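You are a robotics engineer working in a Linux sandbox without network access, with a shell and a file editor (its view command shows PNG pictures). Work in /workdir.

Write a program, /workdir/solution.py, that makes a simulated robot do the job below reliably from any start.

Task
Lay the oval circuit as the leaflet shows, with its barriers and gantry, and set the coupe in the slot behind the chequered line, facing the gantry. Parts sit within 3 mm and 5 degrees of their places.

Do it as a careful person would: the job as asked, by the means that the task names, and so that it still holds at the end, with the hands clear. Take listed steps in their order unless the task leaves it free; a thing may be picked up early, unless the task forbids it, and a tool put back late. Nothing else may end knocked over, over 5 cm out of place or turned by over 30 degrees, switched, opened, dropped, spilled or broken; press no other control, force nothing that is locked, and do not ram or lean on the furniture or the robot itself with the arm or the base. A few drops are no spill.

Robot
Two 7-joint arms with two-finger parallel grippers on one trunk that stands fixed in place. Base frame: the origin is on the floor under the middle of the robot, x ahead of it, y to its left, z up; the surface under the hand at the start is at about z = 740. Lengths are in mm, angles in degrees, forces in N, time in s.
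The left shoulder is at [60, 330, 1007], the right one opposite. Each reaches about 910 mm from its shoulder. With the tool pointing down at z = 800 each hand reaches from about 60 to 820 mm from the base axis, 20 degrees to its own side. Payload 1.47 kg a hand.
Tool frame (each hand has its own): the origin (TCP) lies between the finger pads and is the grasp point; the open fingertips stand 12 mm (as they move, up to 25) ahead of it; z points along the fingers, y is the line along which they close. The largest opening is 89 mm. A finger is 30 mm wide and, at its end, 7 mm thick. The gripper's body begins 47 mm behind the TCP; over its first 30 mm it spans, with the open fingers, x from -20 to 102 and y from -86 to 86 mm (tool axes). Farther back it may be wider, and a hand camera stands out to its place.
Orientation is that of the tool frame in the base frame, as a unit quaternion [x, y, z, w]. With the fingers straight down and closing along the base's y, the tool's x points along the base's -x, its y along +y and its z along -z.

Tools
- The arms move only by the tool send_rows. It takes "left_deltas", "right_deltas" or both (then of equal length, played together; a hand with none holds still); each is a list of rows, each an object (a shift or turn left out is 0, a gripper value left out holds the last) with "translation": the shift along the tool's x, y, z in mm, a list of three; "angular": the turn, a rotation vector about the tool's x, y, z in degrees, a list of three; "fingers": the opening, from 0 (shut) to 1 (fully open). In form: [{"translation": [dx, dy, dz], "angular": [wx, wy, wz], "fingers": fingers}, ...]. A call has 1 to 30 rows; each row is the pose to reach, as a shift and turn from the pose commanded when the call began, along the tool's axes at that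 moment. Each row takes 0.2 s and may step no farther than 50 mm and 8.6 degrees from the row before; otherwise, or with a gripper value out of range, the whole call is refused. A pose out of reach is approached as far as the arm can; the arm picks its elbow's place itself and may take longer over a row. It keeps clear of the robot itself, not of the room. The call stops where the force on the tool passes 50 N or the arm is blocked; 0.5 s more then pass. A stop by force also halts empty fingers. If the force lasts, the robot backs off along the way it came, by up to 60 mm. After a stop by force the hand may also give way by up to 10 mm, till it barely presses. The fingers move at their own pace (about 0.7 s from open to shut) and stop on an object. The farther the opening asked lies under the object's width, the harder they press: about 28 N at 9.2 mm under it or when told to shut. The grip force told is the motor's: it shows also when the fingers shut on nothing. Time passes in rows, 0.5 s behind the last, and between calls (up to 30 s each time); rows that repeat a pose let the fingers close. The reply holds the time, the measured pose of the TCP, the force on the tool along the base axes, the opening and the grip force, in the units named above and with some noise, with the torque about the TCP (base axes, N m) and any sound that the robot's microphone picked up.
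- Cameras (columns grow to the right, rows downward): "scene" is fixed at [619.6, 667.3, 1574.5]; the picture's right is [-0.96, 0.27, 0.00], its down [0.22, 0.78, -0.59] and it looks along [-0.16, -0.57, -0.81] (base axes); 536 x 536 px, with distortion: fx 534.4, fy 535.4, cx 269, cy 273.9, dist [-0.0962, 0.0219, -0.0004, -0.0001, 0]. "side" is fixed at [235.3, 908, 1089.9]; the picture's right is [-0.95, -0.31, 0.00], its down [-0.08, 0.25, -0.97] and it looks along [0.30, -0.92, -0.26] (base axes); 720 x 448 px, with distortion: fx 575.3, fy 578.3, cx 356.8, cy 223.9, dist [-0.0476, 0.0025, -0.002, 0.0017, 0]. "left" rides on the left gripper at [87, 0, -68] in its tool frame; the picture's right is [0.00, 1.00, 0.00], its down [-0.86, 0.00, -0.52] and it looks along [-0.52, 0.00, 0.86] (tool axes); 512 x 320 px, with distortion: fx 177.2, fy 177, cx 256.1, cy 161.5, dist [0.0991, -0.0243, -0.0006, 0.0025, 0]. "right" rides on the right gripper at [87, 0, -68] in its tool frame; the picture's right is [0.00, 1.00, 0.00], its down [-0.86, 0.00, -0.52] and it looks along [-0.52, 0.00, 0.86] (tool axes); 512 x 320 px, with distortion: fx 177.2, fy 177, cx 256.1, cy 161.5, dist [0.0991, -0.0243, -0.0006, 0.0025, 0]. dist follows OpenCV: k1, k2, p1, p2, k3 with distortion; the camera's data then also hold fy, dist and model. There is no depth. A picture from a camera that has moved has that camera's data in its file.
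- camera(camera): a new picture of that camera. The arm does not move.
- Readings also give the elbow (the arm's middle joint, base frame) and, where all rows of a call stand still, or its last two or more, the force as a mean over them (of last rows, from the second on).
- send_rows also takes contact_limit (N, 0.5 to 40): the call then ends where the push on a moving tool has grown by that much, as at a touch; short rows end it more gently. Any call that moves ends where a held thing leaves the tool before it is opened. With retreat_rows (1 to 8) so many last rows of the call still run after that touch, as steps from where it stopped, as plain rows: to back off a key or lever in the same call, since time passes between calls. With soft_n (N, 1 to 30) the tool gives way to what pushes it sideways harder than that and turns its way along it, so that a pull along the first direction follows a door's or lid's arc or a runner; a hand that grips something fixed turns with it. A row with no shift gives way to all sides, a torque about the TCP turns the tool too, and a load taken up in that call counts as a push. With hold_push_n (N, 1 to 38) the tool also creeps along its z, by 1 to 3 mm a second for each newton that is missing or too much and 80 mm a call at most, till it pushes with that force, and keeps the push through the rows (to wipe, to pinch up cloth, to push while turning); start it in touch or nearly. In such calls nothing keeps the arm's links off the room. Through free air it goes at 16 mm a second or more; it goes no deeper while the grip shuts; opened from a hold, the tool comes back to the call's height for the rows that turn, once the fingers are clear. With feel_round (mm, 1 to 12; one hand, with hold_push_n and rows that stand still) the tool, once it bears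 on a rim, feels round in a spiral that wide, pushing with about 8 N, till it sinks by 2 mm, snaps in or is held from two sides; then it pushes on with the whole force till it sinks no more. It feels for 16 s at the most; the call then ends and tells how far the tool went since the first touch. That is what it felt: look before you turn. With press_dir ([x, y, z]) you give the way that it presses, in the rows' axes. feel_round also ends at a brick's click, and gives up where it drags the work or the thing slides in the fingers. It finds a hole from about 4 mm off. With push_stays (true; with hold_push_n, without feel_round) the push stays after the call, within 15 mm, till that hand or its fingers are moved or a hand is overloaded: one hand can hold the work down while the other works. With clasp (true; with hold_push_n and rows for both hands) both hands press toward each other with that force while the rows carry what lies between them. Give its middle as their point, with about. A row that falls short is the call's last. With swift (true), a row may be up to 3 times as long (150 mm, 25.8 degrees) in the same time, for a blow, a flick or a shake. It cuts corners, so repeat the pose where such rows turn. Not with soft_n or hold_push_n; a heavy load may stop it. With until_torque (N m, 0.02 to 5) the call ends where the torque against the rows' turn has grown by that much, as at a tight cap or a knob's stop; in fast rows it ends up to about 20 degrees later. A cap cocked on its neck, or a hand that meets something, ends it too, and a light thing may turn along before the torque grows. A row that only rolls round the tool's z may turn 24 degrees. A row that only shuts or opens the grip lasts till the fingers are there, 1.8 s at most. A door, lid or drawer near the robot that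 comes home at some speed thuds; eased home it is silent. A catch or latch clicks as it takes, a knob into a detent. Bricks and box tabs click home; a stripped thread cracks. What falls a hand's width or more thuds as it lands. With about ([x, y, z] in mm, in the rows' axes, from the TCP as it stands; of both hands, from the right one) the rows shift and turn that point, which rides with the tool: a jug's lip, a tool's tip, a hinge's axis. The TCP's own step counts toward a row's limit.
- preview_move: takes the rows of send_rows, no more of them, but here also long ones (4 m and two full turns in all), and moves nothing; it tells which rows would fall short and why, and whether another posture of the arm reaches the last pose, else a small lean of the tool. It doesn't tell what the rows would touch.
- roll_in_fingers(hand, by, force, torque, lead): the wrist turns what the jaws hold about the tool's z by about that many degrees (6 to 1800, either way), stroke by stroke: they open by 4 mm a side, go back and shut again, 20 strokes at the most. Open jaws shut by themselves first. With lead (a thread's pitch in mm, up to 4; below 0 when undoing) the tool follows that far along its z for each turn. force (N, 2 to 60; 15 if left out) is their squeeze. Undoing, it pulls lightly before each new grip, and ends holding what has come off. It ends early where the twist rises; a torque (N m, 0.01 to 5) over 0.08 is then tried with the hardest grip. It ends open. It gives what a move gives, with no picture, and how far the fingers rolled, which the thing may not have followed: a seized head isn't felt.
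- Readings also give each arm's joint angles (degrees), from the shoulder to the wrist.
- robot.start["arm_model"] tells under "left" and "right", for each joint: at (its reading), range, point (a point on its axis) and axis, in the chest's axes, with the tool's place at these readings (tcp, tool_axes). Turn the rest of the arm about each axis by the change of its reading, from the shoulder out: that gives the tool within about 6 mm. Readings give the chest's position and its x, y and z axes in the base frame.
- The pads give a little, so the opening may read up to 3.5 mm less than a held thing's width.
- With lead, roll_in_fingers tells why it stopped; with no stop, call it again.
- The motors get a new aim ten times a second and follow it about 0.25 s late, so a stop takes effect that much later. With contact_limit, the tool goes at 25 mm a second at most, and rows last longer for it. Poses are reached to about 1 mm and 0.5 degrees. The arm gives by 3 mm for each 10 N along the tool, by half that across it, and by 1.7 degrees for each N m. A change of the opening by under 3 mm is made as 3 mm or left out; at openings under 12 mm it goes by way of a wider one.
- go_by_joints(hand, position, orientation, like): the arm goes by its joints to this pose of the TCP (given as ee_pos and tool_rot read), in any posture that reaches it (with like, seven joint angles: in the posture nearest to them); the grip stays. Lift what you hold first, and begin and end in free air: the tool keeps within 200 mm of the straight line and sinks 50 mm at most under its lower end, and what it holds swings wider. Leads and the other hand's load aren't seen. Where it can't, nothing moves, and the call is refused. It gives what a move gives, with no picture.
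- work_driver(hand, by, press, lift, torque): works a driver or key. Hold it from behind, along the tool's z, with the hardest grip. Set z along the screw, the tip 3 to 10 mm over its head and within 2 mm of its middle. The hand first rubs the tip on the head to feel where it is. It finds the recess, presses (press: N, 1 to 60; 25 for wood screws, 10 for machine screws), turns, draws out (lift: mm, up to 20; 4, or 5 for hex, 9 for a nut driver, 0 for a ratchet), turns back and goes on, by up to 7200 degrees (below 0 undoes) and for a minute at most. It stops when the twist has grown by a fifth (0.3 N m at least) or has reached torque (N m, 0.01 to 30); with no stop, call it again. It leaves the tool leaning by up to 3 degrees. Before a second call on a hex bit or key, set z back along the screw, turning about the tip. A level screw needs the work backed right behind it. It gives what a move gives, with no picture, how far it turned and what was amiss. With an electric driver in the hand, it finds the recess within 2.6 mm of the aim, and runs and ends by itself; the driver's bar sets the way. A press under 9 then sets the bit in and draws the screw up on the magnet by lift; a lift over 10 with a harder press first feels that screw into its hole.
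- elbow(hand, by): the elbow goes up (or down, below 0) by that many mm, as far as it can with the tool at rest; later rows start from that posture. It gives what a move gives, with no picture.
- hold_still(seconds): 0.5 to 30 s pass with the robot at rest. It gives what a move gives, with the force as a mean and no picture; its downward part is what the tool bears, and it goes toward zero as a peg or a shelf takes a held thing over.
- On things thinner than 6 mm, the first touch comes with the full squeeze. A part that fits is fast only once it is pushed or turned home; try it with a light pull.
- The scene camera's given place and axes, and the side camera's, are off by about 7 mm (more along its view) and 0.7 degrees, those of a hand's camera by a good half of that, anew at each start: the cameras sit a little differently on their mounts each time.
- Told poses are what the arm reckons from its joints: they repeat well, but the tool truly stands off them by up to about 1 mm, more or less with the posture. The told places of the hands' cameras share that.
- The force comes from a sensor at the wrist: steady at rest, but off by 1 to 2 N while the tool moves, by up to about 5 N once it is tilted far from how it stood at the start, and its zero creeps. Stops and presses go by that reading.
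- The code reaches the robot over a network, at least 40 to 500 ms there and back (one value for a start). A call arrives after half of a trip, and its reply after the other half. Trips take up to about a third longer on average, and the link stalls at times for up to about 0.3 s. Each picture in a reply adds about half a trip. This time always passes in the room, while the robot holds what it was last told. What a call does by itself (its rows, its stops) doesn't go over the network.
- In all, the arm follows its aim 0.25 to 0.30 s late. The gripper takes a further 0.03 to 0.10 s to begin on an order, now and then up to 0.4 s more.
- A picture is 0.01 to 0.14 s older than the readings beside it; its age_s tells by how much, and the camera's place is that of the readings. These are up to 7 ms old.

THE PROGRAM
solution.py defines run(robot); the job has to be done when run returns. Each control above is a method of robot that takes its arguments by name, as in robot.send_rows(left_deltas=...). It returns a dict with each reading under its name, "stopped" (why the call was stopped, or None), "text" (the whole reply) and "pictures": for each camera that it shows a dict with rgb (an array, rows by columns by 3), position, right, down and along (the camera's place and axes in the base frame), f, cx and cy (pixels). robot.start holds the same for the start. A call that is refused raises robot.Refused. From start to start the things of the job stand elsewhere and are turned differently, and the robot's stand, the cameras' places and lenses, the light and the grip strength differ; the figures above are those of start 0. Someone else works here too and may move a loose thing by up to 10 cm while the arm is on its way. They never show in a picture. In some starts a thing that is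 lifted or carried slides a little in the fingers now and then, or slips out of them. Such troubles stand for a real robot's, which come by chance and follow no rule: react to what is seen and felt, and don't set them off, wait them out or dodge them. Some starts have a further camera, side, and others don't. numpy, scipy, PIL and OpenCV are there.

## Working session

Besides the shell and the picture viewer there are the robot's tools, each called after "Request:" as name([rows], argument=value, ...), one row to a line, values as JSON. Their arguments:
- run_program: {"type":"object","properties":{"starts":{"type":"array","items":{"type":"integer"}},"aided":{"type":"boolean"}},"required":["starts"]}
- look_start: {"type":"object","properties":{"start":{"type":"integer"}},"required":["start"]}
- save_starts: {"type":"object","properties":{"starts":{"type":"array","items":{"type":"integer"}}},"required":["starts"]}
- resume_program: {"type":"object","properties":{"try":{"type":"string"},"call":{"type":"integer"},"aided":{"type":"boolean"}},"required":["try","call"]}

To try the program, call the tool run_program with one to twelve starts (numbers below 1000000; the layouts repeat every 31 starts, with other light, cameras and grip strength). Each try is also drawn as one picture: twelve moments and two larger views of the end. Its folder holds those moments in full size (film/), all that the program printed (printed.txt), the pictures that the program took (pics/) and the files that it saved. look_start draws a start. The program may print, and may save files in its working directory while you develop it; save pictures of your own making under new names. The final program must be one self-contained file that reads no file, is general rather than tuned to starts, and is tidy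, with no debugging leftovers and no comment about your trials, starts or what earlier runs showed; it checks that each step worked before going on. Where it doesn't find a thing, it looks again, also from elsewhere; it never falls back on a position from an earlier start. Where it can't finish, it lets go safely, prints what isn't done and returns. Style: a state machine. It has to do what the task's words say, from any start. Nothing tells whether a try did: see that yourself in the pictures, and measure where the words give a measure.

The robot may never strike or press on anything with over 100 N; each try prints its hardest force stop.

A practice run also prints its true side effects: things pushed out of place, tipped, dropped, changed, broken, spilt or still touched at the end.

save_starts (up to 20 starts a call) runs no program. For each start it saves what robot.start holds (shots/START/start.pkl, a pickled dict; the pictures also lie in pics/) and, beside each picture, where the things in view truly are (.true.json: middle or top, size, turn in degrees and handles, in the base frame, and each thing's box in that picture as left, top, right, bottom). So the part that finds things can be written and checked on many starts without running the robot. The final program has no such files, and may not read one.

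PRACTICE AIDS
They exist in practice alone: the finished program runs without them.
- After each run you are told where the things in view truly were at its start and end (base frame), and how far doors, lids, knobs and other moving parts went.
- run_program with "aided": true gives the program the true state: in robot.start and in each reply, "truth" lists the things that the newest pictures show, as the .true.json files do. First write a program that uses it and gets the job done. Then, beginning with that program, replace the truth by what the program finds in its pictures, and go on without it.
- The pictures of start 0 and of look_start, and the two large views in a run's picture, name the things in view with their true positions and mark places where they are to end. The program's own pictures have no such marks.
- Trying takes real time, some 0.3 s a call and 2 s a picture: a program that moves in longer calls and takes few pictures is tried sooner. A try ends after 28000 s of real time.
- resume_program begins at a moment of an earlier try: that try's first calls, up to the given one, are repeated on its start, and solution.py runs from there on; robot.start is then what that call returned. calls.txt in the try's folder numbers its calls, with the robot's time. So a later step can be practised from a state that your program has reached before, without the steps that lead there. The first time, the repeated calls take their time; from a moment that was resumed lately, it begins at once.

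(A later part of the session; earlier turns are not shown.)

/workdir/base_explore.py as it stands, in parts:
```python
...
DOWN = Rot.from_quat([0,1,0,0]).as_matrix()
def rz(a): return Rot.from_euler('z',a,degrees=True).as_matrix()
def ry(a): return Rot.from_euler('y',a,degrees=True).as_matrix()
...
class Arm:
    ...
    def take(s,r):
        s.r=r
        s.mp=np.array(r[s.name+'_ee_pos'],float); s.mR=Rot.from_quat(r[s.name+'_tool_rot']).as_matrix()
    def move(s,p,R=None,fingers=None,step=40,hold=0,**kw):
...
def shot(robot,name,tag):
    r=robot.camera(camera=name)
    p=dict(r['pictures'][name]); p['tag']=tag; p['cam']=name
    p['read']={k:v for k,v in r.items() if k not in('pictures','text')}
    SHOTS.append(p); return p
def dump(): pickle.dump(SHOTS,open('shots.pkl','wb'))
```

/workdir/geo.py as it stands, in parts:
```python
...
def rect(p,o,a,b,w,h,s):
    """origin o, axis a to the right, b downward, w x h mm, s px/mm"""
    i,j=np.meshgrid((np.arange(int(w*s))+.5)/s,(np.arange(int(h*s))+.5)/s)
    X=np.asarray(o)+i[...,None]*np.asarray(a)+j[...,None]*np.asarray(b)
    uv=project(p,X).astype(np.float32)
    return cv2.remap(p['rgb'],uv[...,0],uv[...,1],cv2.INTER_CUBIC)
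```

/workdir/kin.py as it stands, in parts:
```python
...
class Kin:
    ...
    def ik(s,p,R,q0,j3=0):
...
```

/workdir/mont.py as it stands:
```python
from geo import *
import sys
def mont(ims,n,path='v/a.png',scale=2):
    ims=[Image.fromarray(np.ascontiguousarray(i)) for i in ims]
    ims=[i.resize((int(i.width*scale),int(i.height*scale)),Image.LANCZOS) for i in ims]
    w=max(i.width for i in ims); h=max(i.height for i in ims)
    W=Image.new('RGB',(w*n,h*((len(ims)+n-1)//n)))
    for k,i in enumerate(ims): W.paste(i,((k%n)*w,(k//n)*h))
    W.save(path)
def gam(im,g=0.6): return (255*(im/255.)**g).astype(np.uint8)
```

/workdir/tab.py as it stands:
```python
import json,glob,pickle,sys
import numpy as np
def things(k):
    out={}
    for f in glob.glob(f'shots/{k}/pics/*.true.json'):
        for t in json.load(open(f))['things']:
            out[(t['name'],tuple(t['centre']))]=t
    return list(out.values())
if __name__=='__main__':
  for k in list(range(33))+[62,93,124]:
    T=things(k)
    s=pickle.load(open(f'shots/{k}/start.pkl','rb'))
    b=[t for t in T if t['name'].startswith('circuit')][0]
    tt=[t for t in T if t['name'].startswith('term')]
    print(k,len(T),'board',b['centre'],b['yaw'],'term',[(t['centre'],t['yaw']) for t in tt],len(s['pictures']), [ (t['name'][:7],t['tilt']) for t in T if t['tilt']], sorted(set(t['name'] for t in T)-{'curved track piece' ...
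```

```bash
cd /workdir; cat > ruler.py <<'E'
from mont import *
from PIL import ImageDraw
def rule(im,x0,y0,s,step=5,lab=10):
    """im: x to the right from x0, y up from top y0"""
    im=Image.fromarray(np.ascontiguousarray(im)); d=ImageDraw.Draw(im,'RGBA')
    w,h=im.size
    for x in np.arange(np.ceil(x0/step)*step,x0+w/s,step):
        d.line([((x-x0)*s,0),((x-x0)*s,h)],fill=(0,255,255,110 if x%lab==0 else 45))
        if x%lab==0: d.text(((x-x0)*s+2,0),'%g'%x,fill='yellow')
    for y in np.arange(np.floor(y0/step)*step,y0-h/s,-step):
        d.line([(0,(y0-y)*s),(w,(y0-y)*s)],fill=(0,255,255,110 if y%lab==0 else 45))
        if y%lab==0: d.text((0,(y0-y)*s+1),'%g'%y,fill='yellow')
    return np.array(im)
def top(views,o,yaw,x0,x1,y0,y1,z,s,how='mean'):
    a=np.array([np.cos(np.radians(yaw)),np.sin(np.radians(yaw)),0]); b=np.array([-a[1],a[0],0])
    ims=[rect(p,np.array([o[0],o[1],z])+a*x0+b*y1,a,-b,x1-x0,y1-y0,s).astype(float) for p in views]
    return (np.median(ims,0) if how=='median' else np.mean(ims,0)).astype(np.uint8)
E
python3 -c "
from ruler import *
C={p['k']:p for p in pickle.load(open('cal5.pkl','rb'))}
a=rule(gam(top([C[10]],[565,75],-90,-80,80,-35,70,756,11)),-80,70,11)
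mont([a],1,scale=1)
a=rule(gam(top([C[k] for k in (17,18,19,16)],[565,75],-90,15,80,-32,32,756,15,'median')),15,32,15,1,5)
b=rule(gam(top([C[k] for k in (18,)],[565,75],-90,15,80,-32,32,756,15)),15,32,15,1,5)
mont([a,b],2,'v/b.png',scale=1)
"
```

```text
(no output)
```

View /workdir/v/a.png

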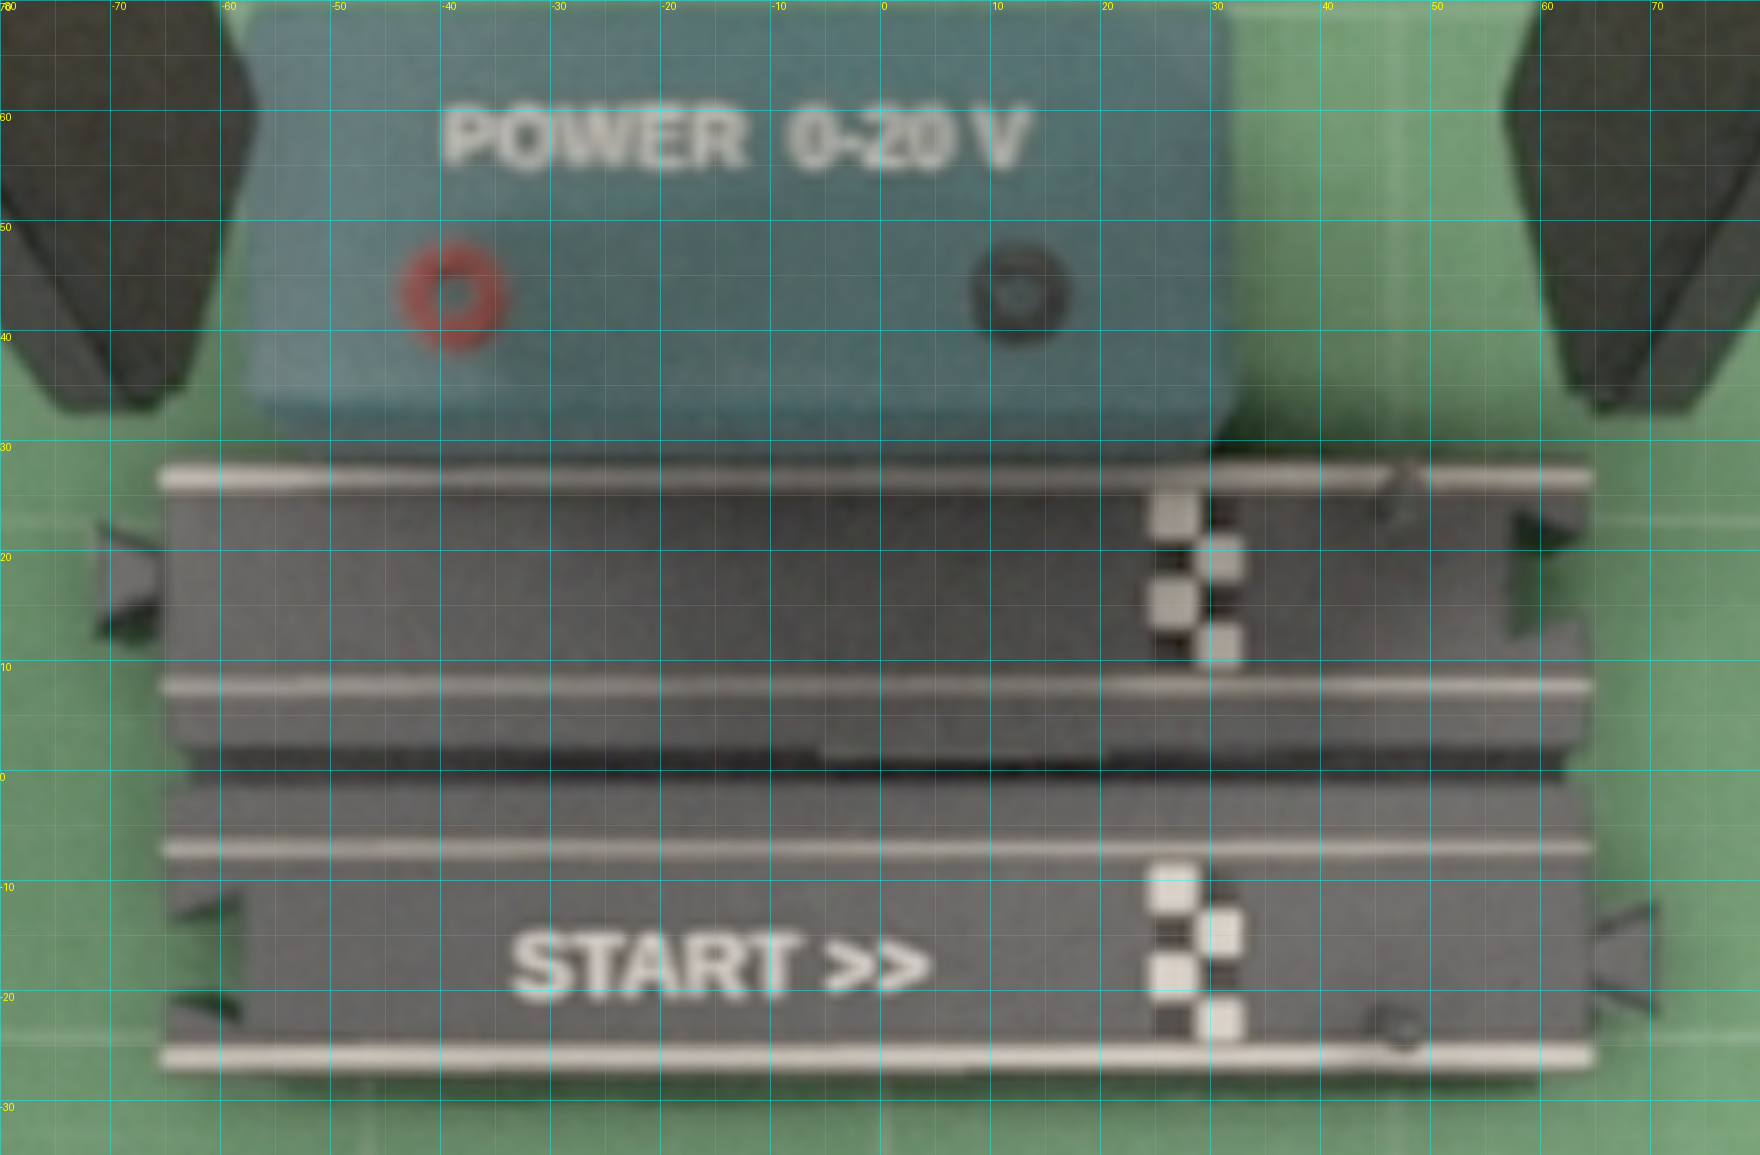

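View /workdir/v/b.png

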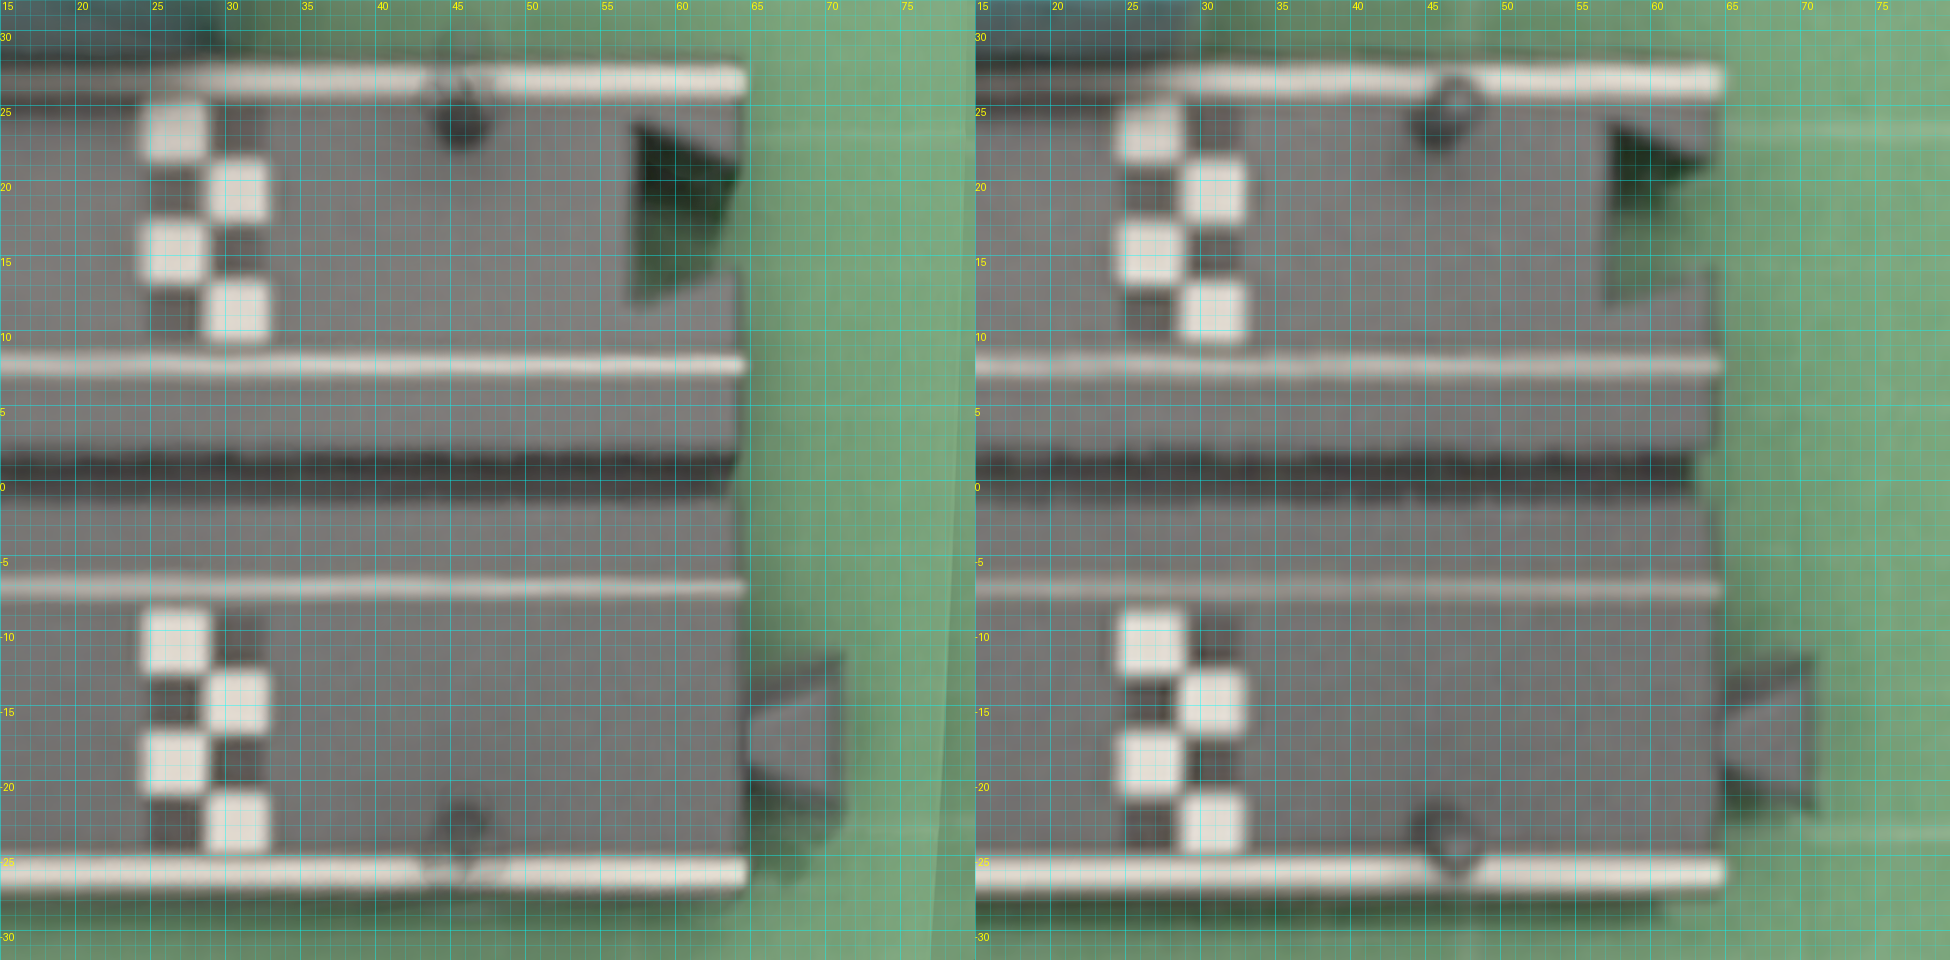

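```bash
cd /workdir; python3 -c "
from ruler import *
C={p['k']:p for p in pickle.load(open('cal5.pkl','rb'))}
a=rule(gam(top([C[k] for k in (34,35,36,39)],[342,482],-83,-88,88,-45,45,756,11,'median')),-88,45,11)
mont([a],1,scale=1)
a=rule(gam(top([C[k] for k in (27,28,29,32,33)],[631,265],-90,-52,52,-14,14,762,18,'median'),.9),-52,14,18,1,5)
b=rule(gam(top([C[k] for k in (28,)],[631,265],-90,-52,52,-14,14,762,18),.9),-52,14,18,1,5)
c=rule(gam(top([C[k] for k in (33,)],[631,265],-90,-52,52,-14,14,762,18),.9),-52,14,18,1,5)
mont([a,b,c],1,'v/b.png',scale=1)
"
```

```text
(no output)
```

View /workdir/v/a.png

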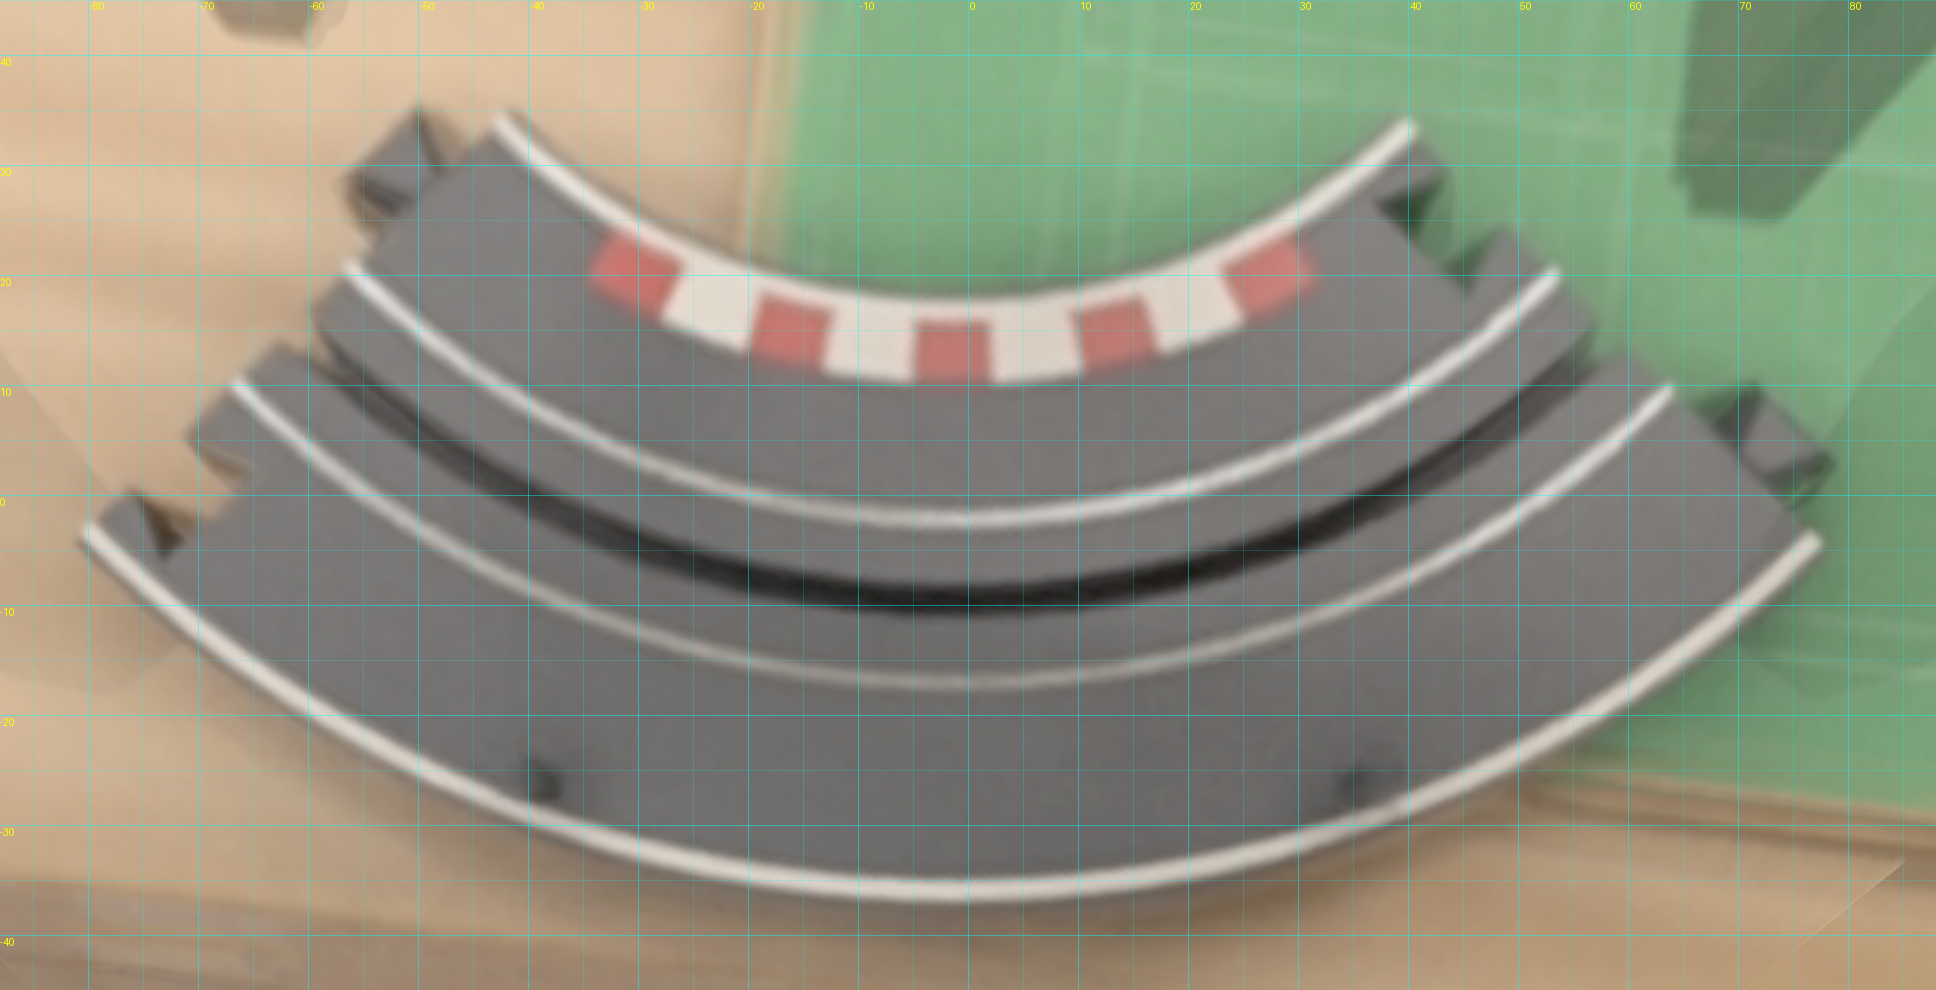

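View /workdir/v/b.png

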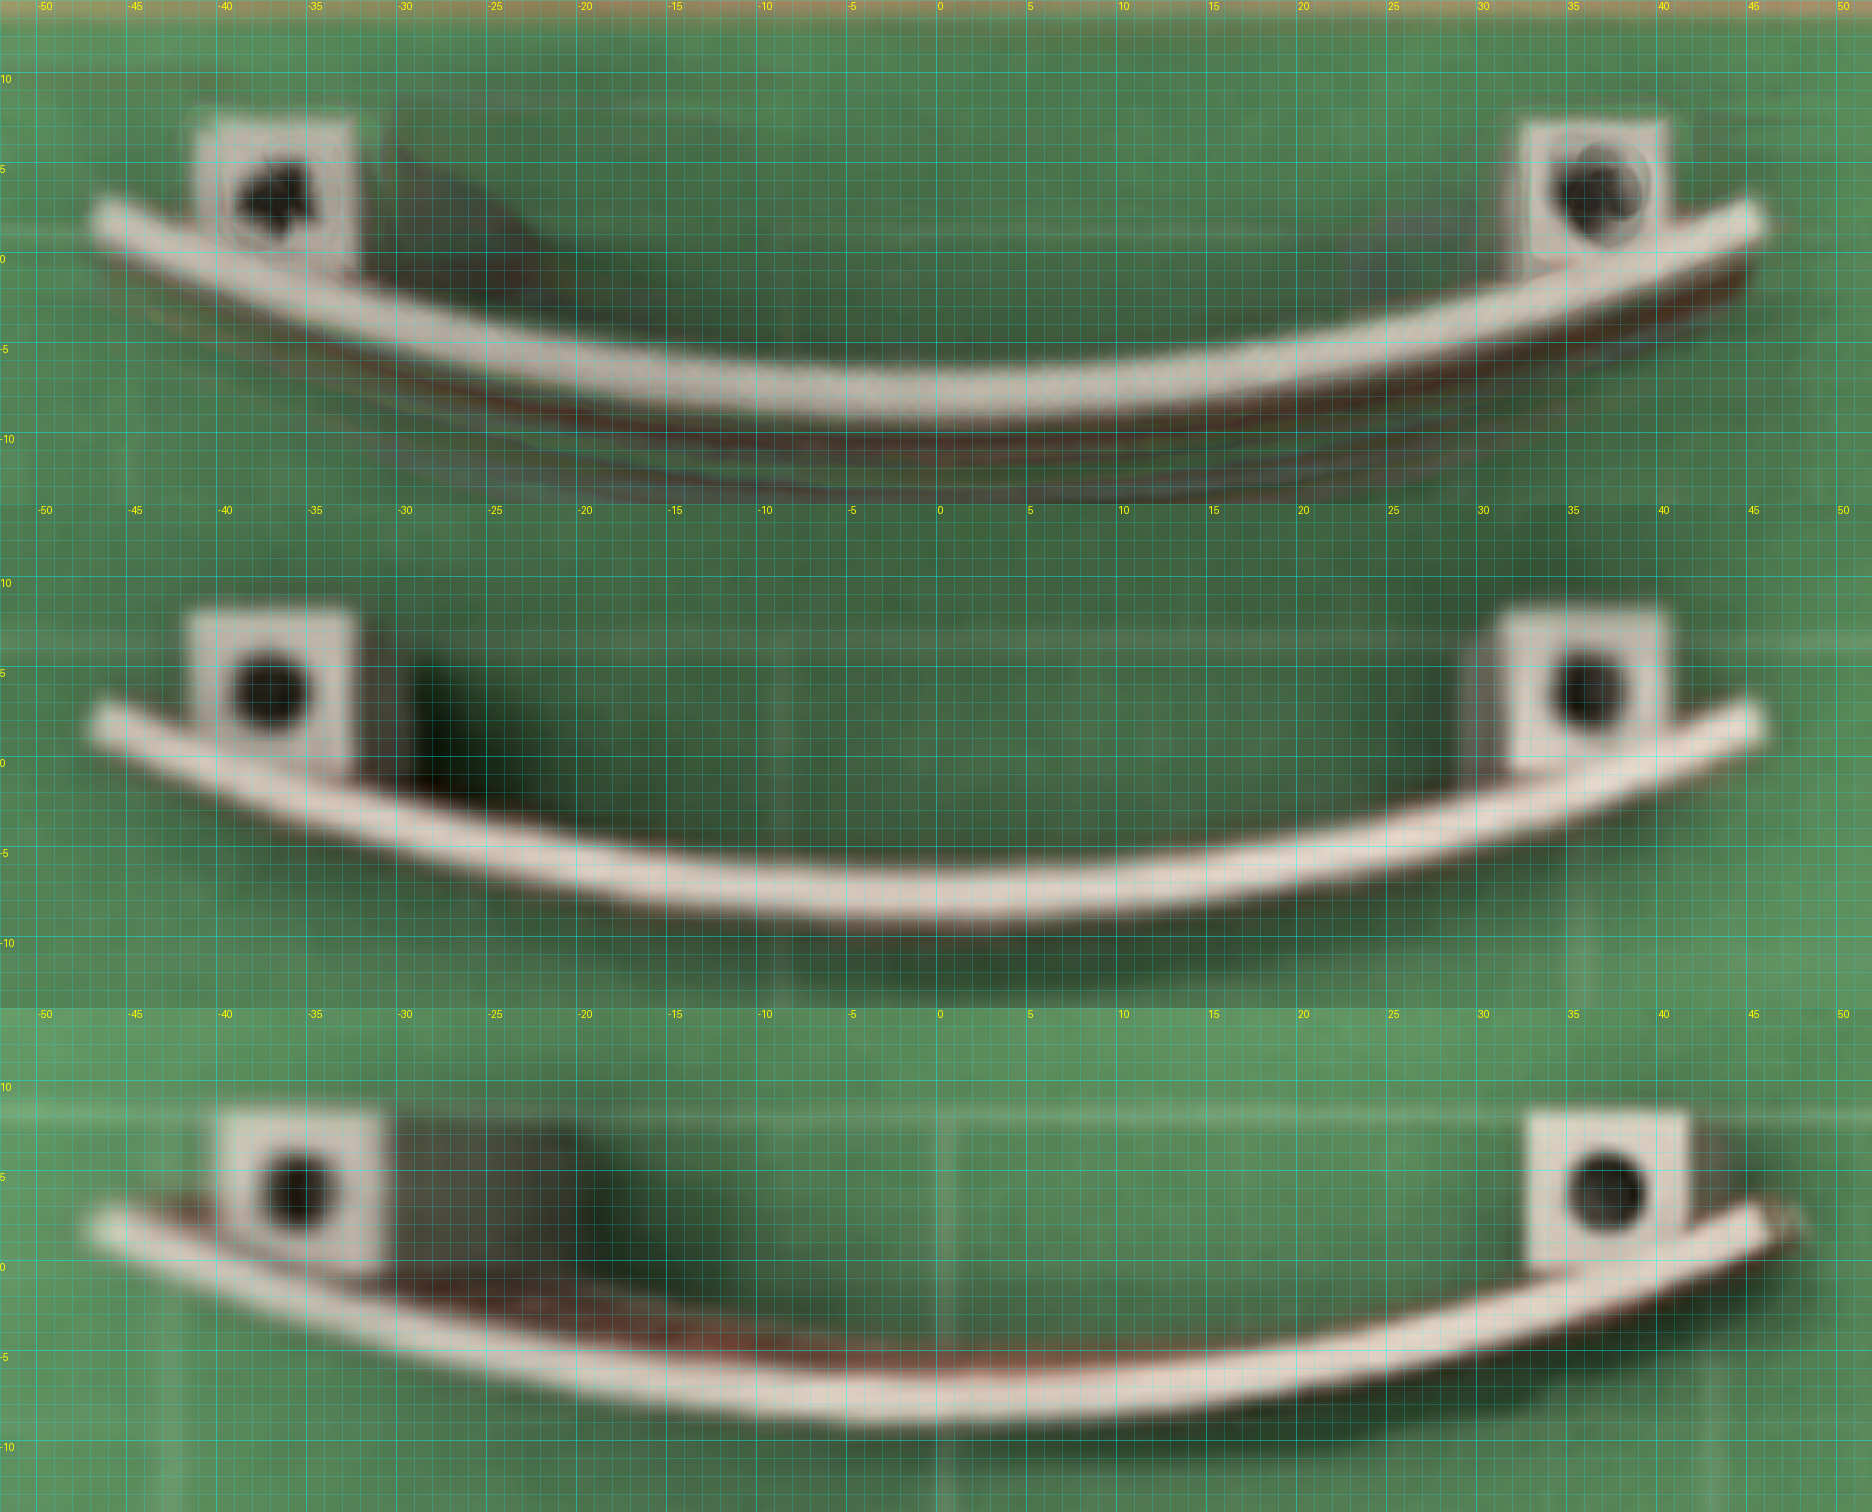

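```bash
cd /workdir; python3 -c "
from tab import *
for k in (6,20,25):
    print(k)
    for t in sorted(things(k),key=lambda t:t['name']): print('  ',t['name'],t['centre'],t['yaw'],t['tilt'])
"
cat > base2.py <<'E'
np.set_printoptions(precision=1,suppress=True)
def nat(K,p,R):
    az=np.degrees(np.arctan2(p[1]-K.pt[0][1],p[0]-60))*K.ax[0][2]
    for j7 in (0,120,-120):
        q=K.ik(np.array(p,float),R,[az,25,0,110,0,45,j7])
        if q is not None and abs(q[4])<100 and abs(q[0])<120:
            q[6]=(q[6]+180)%360-180; return q
def gj(robot,A,p,R):
    q=nat(A.K,p,R)
    if q is None: print('NOIK',p); return False
    try: r=robot.go_by_joints(hand=A.name,position=list(map(float,p)),orientation=Rot.from_matrix(R).as_quat().tolist(),like=q.tolist())
    except robot.Refused as e: print('REFUSED',e); return False
    A.take(r); A.p,A.R=np.array(p,float),R
    print('GJ',A.name,A.mp,'want',q,'got',r[A.name+'_joint angles'],'t',r['t'],r['stopped']); return True
def tip(w): return 12+np.sqrt(55**2-(w/2-9)**2)-42.04
def look(robot,L,target,dist,yaw,tilt,tag,up=0):
    R=rz(yaw)@ry(31.1-tilt)@DOWN
    along=R@np.array([-0.517,0,0.856])
    p=np.array(target)-along*dist-R@np.array([87,0,-68.])
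    if up: L.move(L.p+[0,0,up])
    if gj(robot,L,p+[0,0,up],R):
        if up: L.move(p)
        shot(robot,L.name,tag)
def arms(robot):
    L=Arm(robot,'left'); Rr=Arm(robot,'right')
    L.K=Kin(robot.start,'left'); Rr.K=Kin(robot.start,'right'); return L,Rr
E
```

```text
6
   circuit leaflet [790.0, -43.0, 873.0] -88.0 0
   circuit work board [490.0, -25.0, 745.0] -90.0 0
   crash barrier [631.0, -215.0, 754.0] -90.0 0
   crash barrier [630.0, 165.0, 754.0] -90.0 0
   crash barrier [628.0, -389.0, 754.0] 68.0 0
   crash barrier [630.0, 310.0, 754.0] -90.0 0
   curved track piece [429.0, -206.0, 755.0] 176.0 0
   curved track piece [373.0, 266.0, 755.0] 85.0 0
   curved track piece [435.0, -384.0, 755.0] -2.0 0
   curved track piece [543.0, 186.0, 755.0] -79.0 0
   racing coupe [565.0, -391.0, 759.0] -90.0 0
   short track piece [371.0, 126.0, 751.0] -8.0 0
   short track piece [400.0, -67.0, 751.0] 99.0 0
   start gantry [565.0, 340.0, 774.0] 0.0 0
   terminal track [582.0, -25.0, 758.0] -90.0 0
20
   circuit leaflet [789.0, 84.0, 873.0] -93.0 0
   circuit work board [490.0, 75.0, 745.0] -90.0 0
   crash barrier [631.0, -115.0, 754.0] -90.0 0
   crash barrier [631.0, 265.0, 754.0] -90.0 0
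   crash barrier [644.0, -290.0, 753.0] 140.0 14
   crash barrier [644.0, 451.0, 754.0] -153.0 0
   curved track piece [345.0, -208.0, 755.0] -69.0 0
   curved track piece [361.0, 68.0, 755.0] 104.0 0
   curved track piece [471.0, -241.0, 755.0] -90.0 0
   curved track piece [402.0, 447.0, 755.0] -175.0 0
   racing coupe [565.0, -291.0, 759.0] -90.0 0
   short track piece [359.0, 290.0, 751.0] -149.0 0
   short track piece [543.0, -103.0, 751.0] -148.0 0
   start gantry [565.0, 440.0, 774.0] 0.0 0
   terminal track [582.0, 75.0, 758.0] -90.0 0
25
   circuit leaflet [795.0, -30.0, 873.0] -83.0 0
   circuit work board [490.0, -25.0, 745.0] -90.0 0
   crash barrier [631.0, -215.0, 754.0] -90.0 0
   crash barrier [630.0, 165.0, 754.0] -90.0 0
   crash barrier [640.0, -407.0, 754.0] 18.0 0
   crash barrier [609.0, 334.0, 754.0] 104.0 0
   curved track piece [395.0, -149.0, 755.0] -76.0 0
   curved track piece [338.0, 322.0, 755.0] -100.0 0
   curved track piece [471.0, -341.0, 755.0] -90.0 0
   curved track piece [471.0, 289.0, 755.0] -90.0 0
   racing coupe [565.0, -391.0, 759.0] -90.0 0
   short track piece [397.0, 25.0, 751.0] 52.0 0
   short track piece [571.0, -155.0, 751.0] -91.0 0
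   start gantry [551.0, 326.0, 774.0] -10.0 0
   terminal track [582.0, -25.0, 758.0] -90.0 0
```

```bash
cd /workdir; cat base_explore.py kin.py base2.py > solution.py; cat >> solution.py <<'E'
def F(A): return np.array(A.r[A.name+'_force'])
def pick(robot,A,xy,yaw,ztip,w,tag,opening=None):
    R=rz(yaw)@DOWN; z=ztip+tip(w); o=opening or w+20
    A.move(A.p+[0,0,max(0,880-A.p[2])])
    gj(robot,A,[*xy,880],R); A.move([*xy,z+40],fingers=o/88.8,hold=3); shot(robot,A.name,tag+'_above')
    A.move([*xy,z],step=15,hold=1); shot(robot,A.name,tag+'_round')
    A.move(A.p,fingers=max(0,w-12)/88.8); print('grip',A.r[A.name+'_opening'],A.r[A.name+'_gripper_force'],F(A))
    shot(robot,A.name,tag+'_gripped')
    A.move([*xy,880],hold=3); print('lift',A.r[A.name+'_opening'],A.r[A.name+'_gripper_force'],F(A)); shot(robot,A.name,tag+'_lifted')
def put(robot,A,xy,yaw,ztip,w,tag,h=13):
    R=rz(yaw)@DOWN; z=ztip+tip(w)
    gj(robot,A,[*xy,880],R); A.move([*xy,z+h],hold=3); shot(robot,A.name,tag+'_hover'); print(F(A))
    r=A.move([*xy,z-2],step=2,contact_limit=6); print('DOWN left',A.mp[2]-z,F(A),r['text'].split('chest axes')[1][55:]); shot(robot,A.name,tag+'_down')
    A.move(A.p,fingers=(w+8)/88.8); shot(robot,A.name,tag+'_open')
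    A.move([*xy,z+40],step=10); shot(robot,A.name,tag+'_after')
    A.move([*xy,880])
def run(robot):
    L,R=arms(robot)
    gj(robot,L,[520,350,900],rz(20)@DOWN); gj(robot,R,[520,-330,900],rz(-20)@DOWN)
    for yaw,tilt,d in ((-10,0,150),(-10,31,135),(-50,31,135),(-90,31,135),(-90,5,150),(-135,31,135),(-225,31,135),(-270,31,135)):
        look(robot,R,[565,-391,762],d,yaw,tilt,'coupe')
    for yaw,tilt,d in ((-20,65,150),(-90,62,150)):
        look(robot,R,[565,-391,765],d,yaw,tilt,'coupe',up=70)
    for yaw,tilt,d in ((30,62,140),):
        look(robot,R,[631,-215,762],d,yaw,tilt,'barrier',up=70)
    for yaw,tilt,d in ((20,70,160),(90,70,170),(135,60,170),(180,31,170),(220,45,170)):
        look(robot,L,[565,340,780],d,yaw,tilt,'gantry',up=70)
    L.move(L.p+[0,0,70]); gj(robot,L,[450,400,950],rz(30)@DOWN)
    # curve
    a=np.radians(176); c=np.array([429,-206])+np.array([[np.cos(a),-np.sin(a)],[np.sin(a),np.cos(a)]])@[-1.2,-9.5]
    pick(robot,R,c,176,748,58,'curve')
    put(robot,R,[565-24.9,-25-125.1],45+180,748,58,'curve')
    pick(robot,R,[631-7.6,-215],-90,750,2.4,'barrier',opening=22)
    put(robot,R,[480+113.2*.7071,-90-113.2*.7071],45+180,760,2.4,'barrier')
    pick(robot,R,[565,-391],-90,756,33,'coupe')
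    gj(robot,R,[480,-60,960],rz(180)@DOWN)
    for tilt,d in ((90,170),(110,170)):
        look(robot,L,[480,-60,945],d,-90,tilt,'coupe_side')
    gj(robot,L,[450,400,950],rz(30)@DOWN)
    put(robot,R,[565,-12],-90,761,33,'coupe')
    gj(robot,R,[450,-330,950],rz(-30)@DOWN)
    pick(robot,L,[565,340],0,790,57,'gantry')
    gj(robot,L,[480,60,960],rz(90)@DOWN)
    for tilt,d in ((90,170),(120,170)):
        look(robot,R,[480,60,915],d,90,tilt,'gantry_side')
    gj(robot,R,[450,-330,950],rz(-30)@DOWN)
    put(robot,L,[565,-71],90,800,57,'gantry')
    dump()
E
```

```text
(no output)
```

Request:
run_program(starts=[6])

```text
start 6: the program ran to its end; ended at 176 s after 144 calls; force stops 0; side effects: none; picture: runs/007_start6/film.png
truly, at the start (base frame, mm): curved track piece middle [429.0, -206.0, 755.0], turned 176.0 degrees; crash barrier middle [631.0, -215.0, 754.0], turned -90.0 degrees; curved track piece middle [373.0, 266.0, 755.0], turned 85.0 degrees; crash barrier middle [630.0, 165.0, 754.0], turned -90.0 degrees; curved track piece middle [435.0, -384.0, 755.0], turned -2.0 degrees; crash barrier middle [628.0, -389.0, 754.0], turned 68.0 degrees; curved track piece middle [543.0, 186.0, 755.0], turned -79.0 degrees; crash barrier middle [630.0, 310.0, 754.0], turned -90.0 degrees; short track piece middle [371.0, 126.0, 751.0], turned -8.0 degrees; short track piece middle [400.0, -67.0, 751.0], turned 99.0 degrees; start gantry middle [565.0, 340.0, 774.0], turned 0.0 degrees; racing coupe middle [565.0, -391.0, 759.0], turned -90.0 degrees; circuit work board middle [490.0, -25.0, 745.0], turned -90.0 degrees; terminal track middle [582.0, -25.0, 758.0], turned -90.0 degrees; circuit leaflet middle [790.0, -43.0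, 873.0], turned -88.0 degrees
truly, at the end (base frame, mm): curved track piece middle [546.0, -156.0, 755.0], turned -136.0 degrees; crash barrier middle [565.0, -175.0, 764.0], turned -135.0 degrees; curved track piece middle [373.0, 266.0, 755.0], turned 85.0 degrees; crash barrier middle [630.0, 165.0, 754.0], turned -90.0 degrees; curved track piece middle [435.0, -384.0, 755.0], turned -2.0 degrees; crash barrier middle [628.0, -389.0, 754.0], turned 68.0 degrees; curved track piece middle [543.0, 186.0, 755.0], turned -79.0 degrees; crash barrier middle [630.0, 310.0, 754.0], turned -90.0 degrees; short track piece middle [371.0, 126.0, 751.0], turned -8.0 degrees; short track piece middle [400.0, -67.0, 751.0], turned 99.0 degrees; start gantry middle [564.0, -111.0, 764.0], turned -91.0 degrees; racing coupe middle [564.0, -13.0, 764.0], turned -89.0 degrees; terminal track middle [582.0, -25.0, 758.0], turned -90.0 degrees; circuit work board middle [490.0, -25.0, 745.0], turned -90.0 degrees; circuit leaflet middle [790.0, -43.0, 873.0], turned -88.0 degrees
8 -12.2 879.9] err [ 0.8 -0.2 -0.1] [-0.1  0.2 -0.1] t 136.7 [30.4, 29.1, 2.0, 92.1, -1.1, 58.8, -57.3]
GJ right [ 450.3 -330.5  950.5] want [  -0.   -14.1    0.   134.7    0.    59.4 -150. ] got [1.5, -13.9, -1.5, 134.3, -0.4, 59.8, -149.8] t 139.3 None
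left at [449.9 399.9 950. ] err [-0.1 -0.1  0. ] [-0.1 -0.1  0.3] t 140.1 [-8.8, -13.1, -1.3, 133.7, -0.2, 59.2, -159.8]
GJ left [565.1 339.8 879.4] want [ -1.1  12.4   0.  116.6   0.   51.  178.9] got [15.5, 13.1, -17.5, 116.4, 5.2, 51.4, 175.1] t 147.4 None
left at [564.8 340.2 851.7] err [-0.2  0.2  0.3] [-0.2  0.2  0. ] t 148.8 [15.2, 15.7, -17.2, 118.1, 6.5, 47.3, 174.2]
left at [564.6 340.2 811.3] err [-0.4  0.2 -0.1] [-0.2  0.2  0. ] t 150.3 [14.6, 20.1, -16.4, 119.6, 8.6, 41.5, 172.7]
left at [564.6 340.2 811.5] err [-0.4  0.2  0.1] [-0.2  0.2  0. ] t 151.6 [14.6, 20.1, -16.4, 119.6, 8.6, 41.5, 172.7]
grip 56.7 27.7 [-0.1  0.   0.4]
left at [564.7 340.2 879.7] err [-0.3  0.2 -0.3] [0.1 0.  0. ] t 153.2 [16.1, 12.9, -18.0, 116.6, 5.0, 51.1, 175.3]
lift 56.7 28.6 [-0.3 -0.1  0.3]
GJ left [480.2  60.5 959.9] want [ 32.8   6.    0.  110.9   0.   63.  -57.3] got [26.5, 6.1, 6.4, 110.9, -0.6, 63.2, -56.9] t 158.7 None
REFUSED it found no way there; nothing moved
GJ right [480.  -17.6 915.1] want [  9.8  23.2   0.  129.2  98.3  84.5  27.2] got [9.0, 23.2, 0.9, 129.3, 98.2, 84.2, 27.2] t 162.9 None
GJ right [ 449.9 -330.1  950.1] want [  -0.   -14.1    0.   134.7    0.    59.4 -150. ] got [2.2, -14.1, -2.2, 134.6, -0.3, 59.5, -150.0] t 167.3 None
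GJ left [564.7 -71.3 880.1] want [ 38.5  39.2   0.   75.8   0.   65.  -51.5] got [36.7, 39.2, 2.5, 75.7, -1.6, 65.2, -50.7] t 168.9 None
left at [565.  -71.2 834.7] err [ 0.  -0.2  0.3] [0.  0.2 0. ] t 170.5 [36.5, 42.1, 2.7, 78.6, -1.9, 59.5, -50.5]
[-0.5  0.3 -0.1]
STOP stopped in row 7 (left hand): the force on the tool changed by as much as was asked; the commanded pose now lies on the row's line, as far along as the tool got
DOWN left 7.912867083610422 [-0.3  0.1  0.4] topped in row 7 (left hand): the force on the tool changed by as much as was asked; the commanded pose now lies on the row's line, as far along as the tool got
left at [565.1 -70.9 829.2] err [ 0.   0.  -0.1] [0. 0. 0.] t 173.6 [36.4, 42.5, 2.8, 78.9, -2.0, 58.9, -50.5]
left at [565.1 -71.5 861.5] err [ 0.1 -0.5  0.1] [-0.1  0.1  0. ] t 175.1 [36.3, 40.3, 3.0, 77.0, -2.0, 62.8, -50.5]
left at [564.3 -70.8 879.3] err [-0.7  0.2 -0.7] [0. 0. 0.] t 176.0 [36.2, 39.2, 3.2, 75.9, -2.0, 65.1, -50.5]
```

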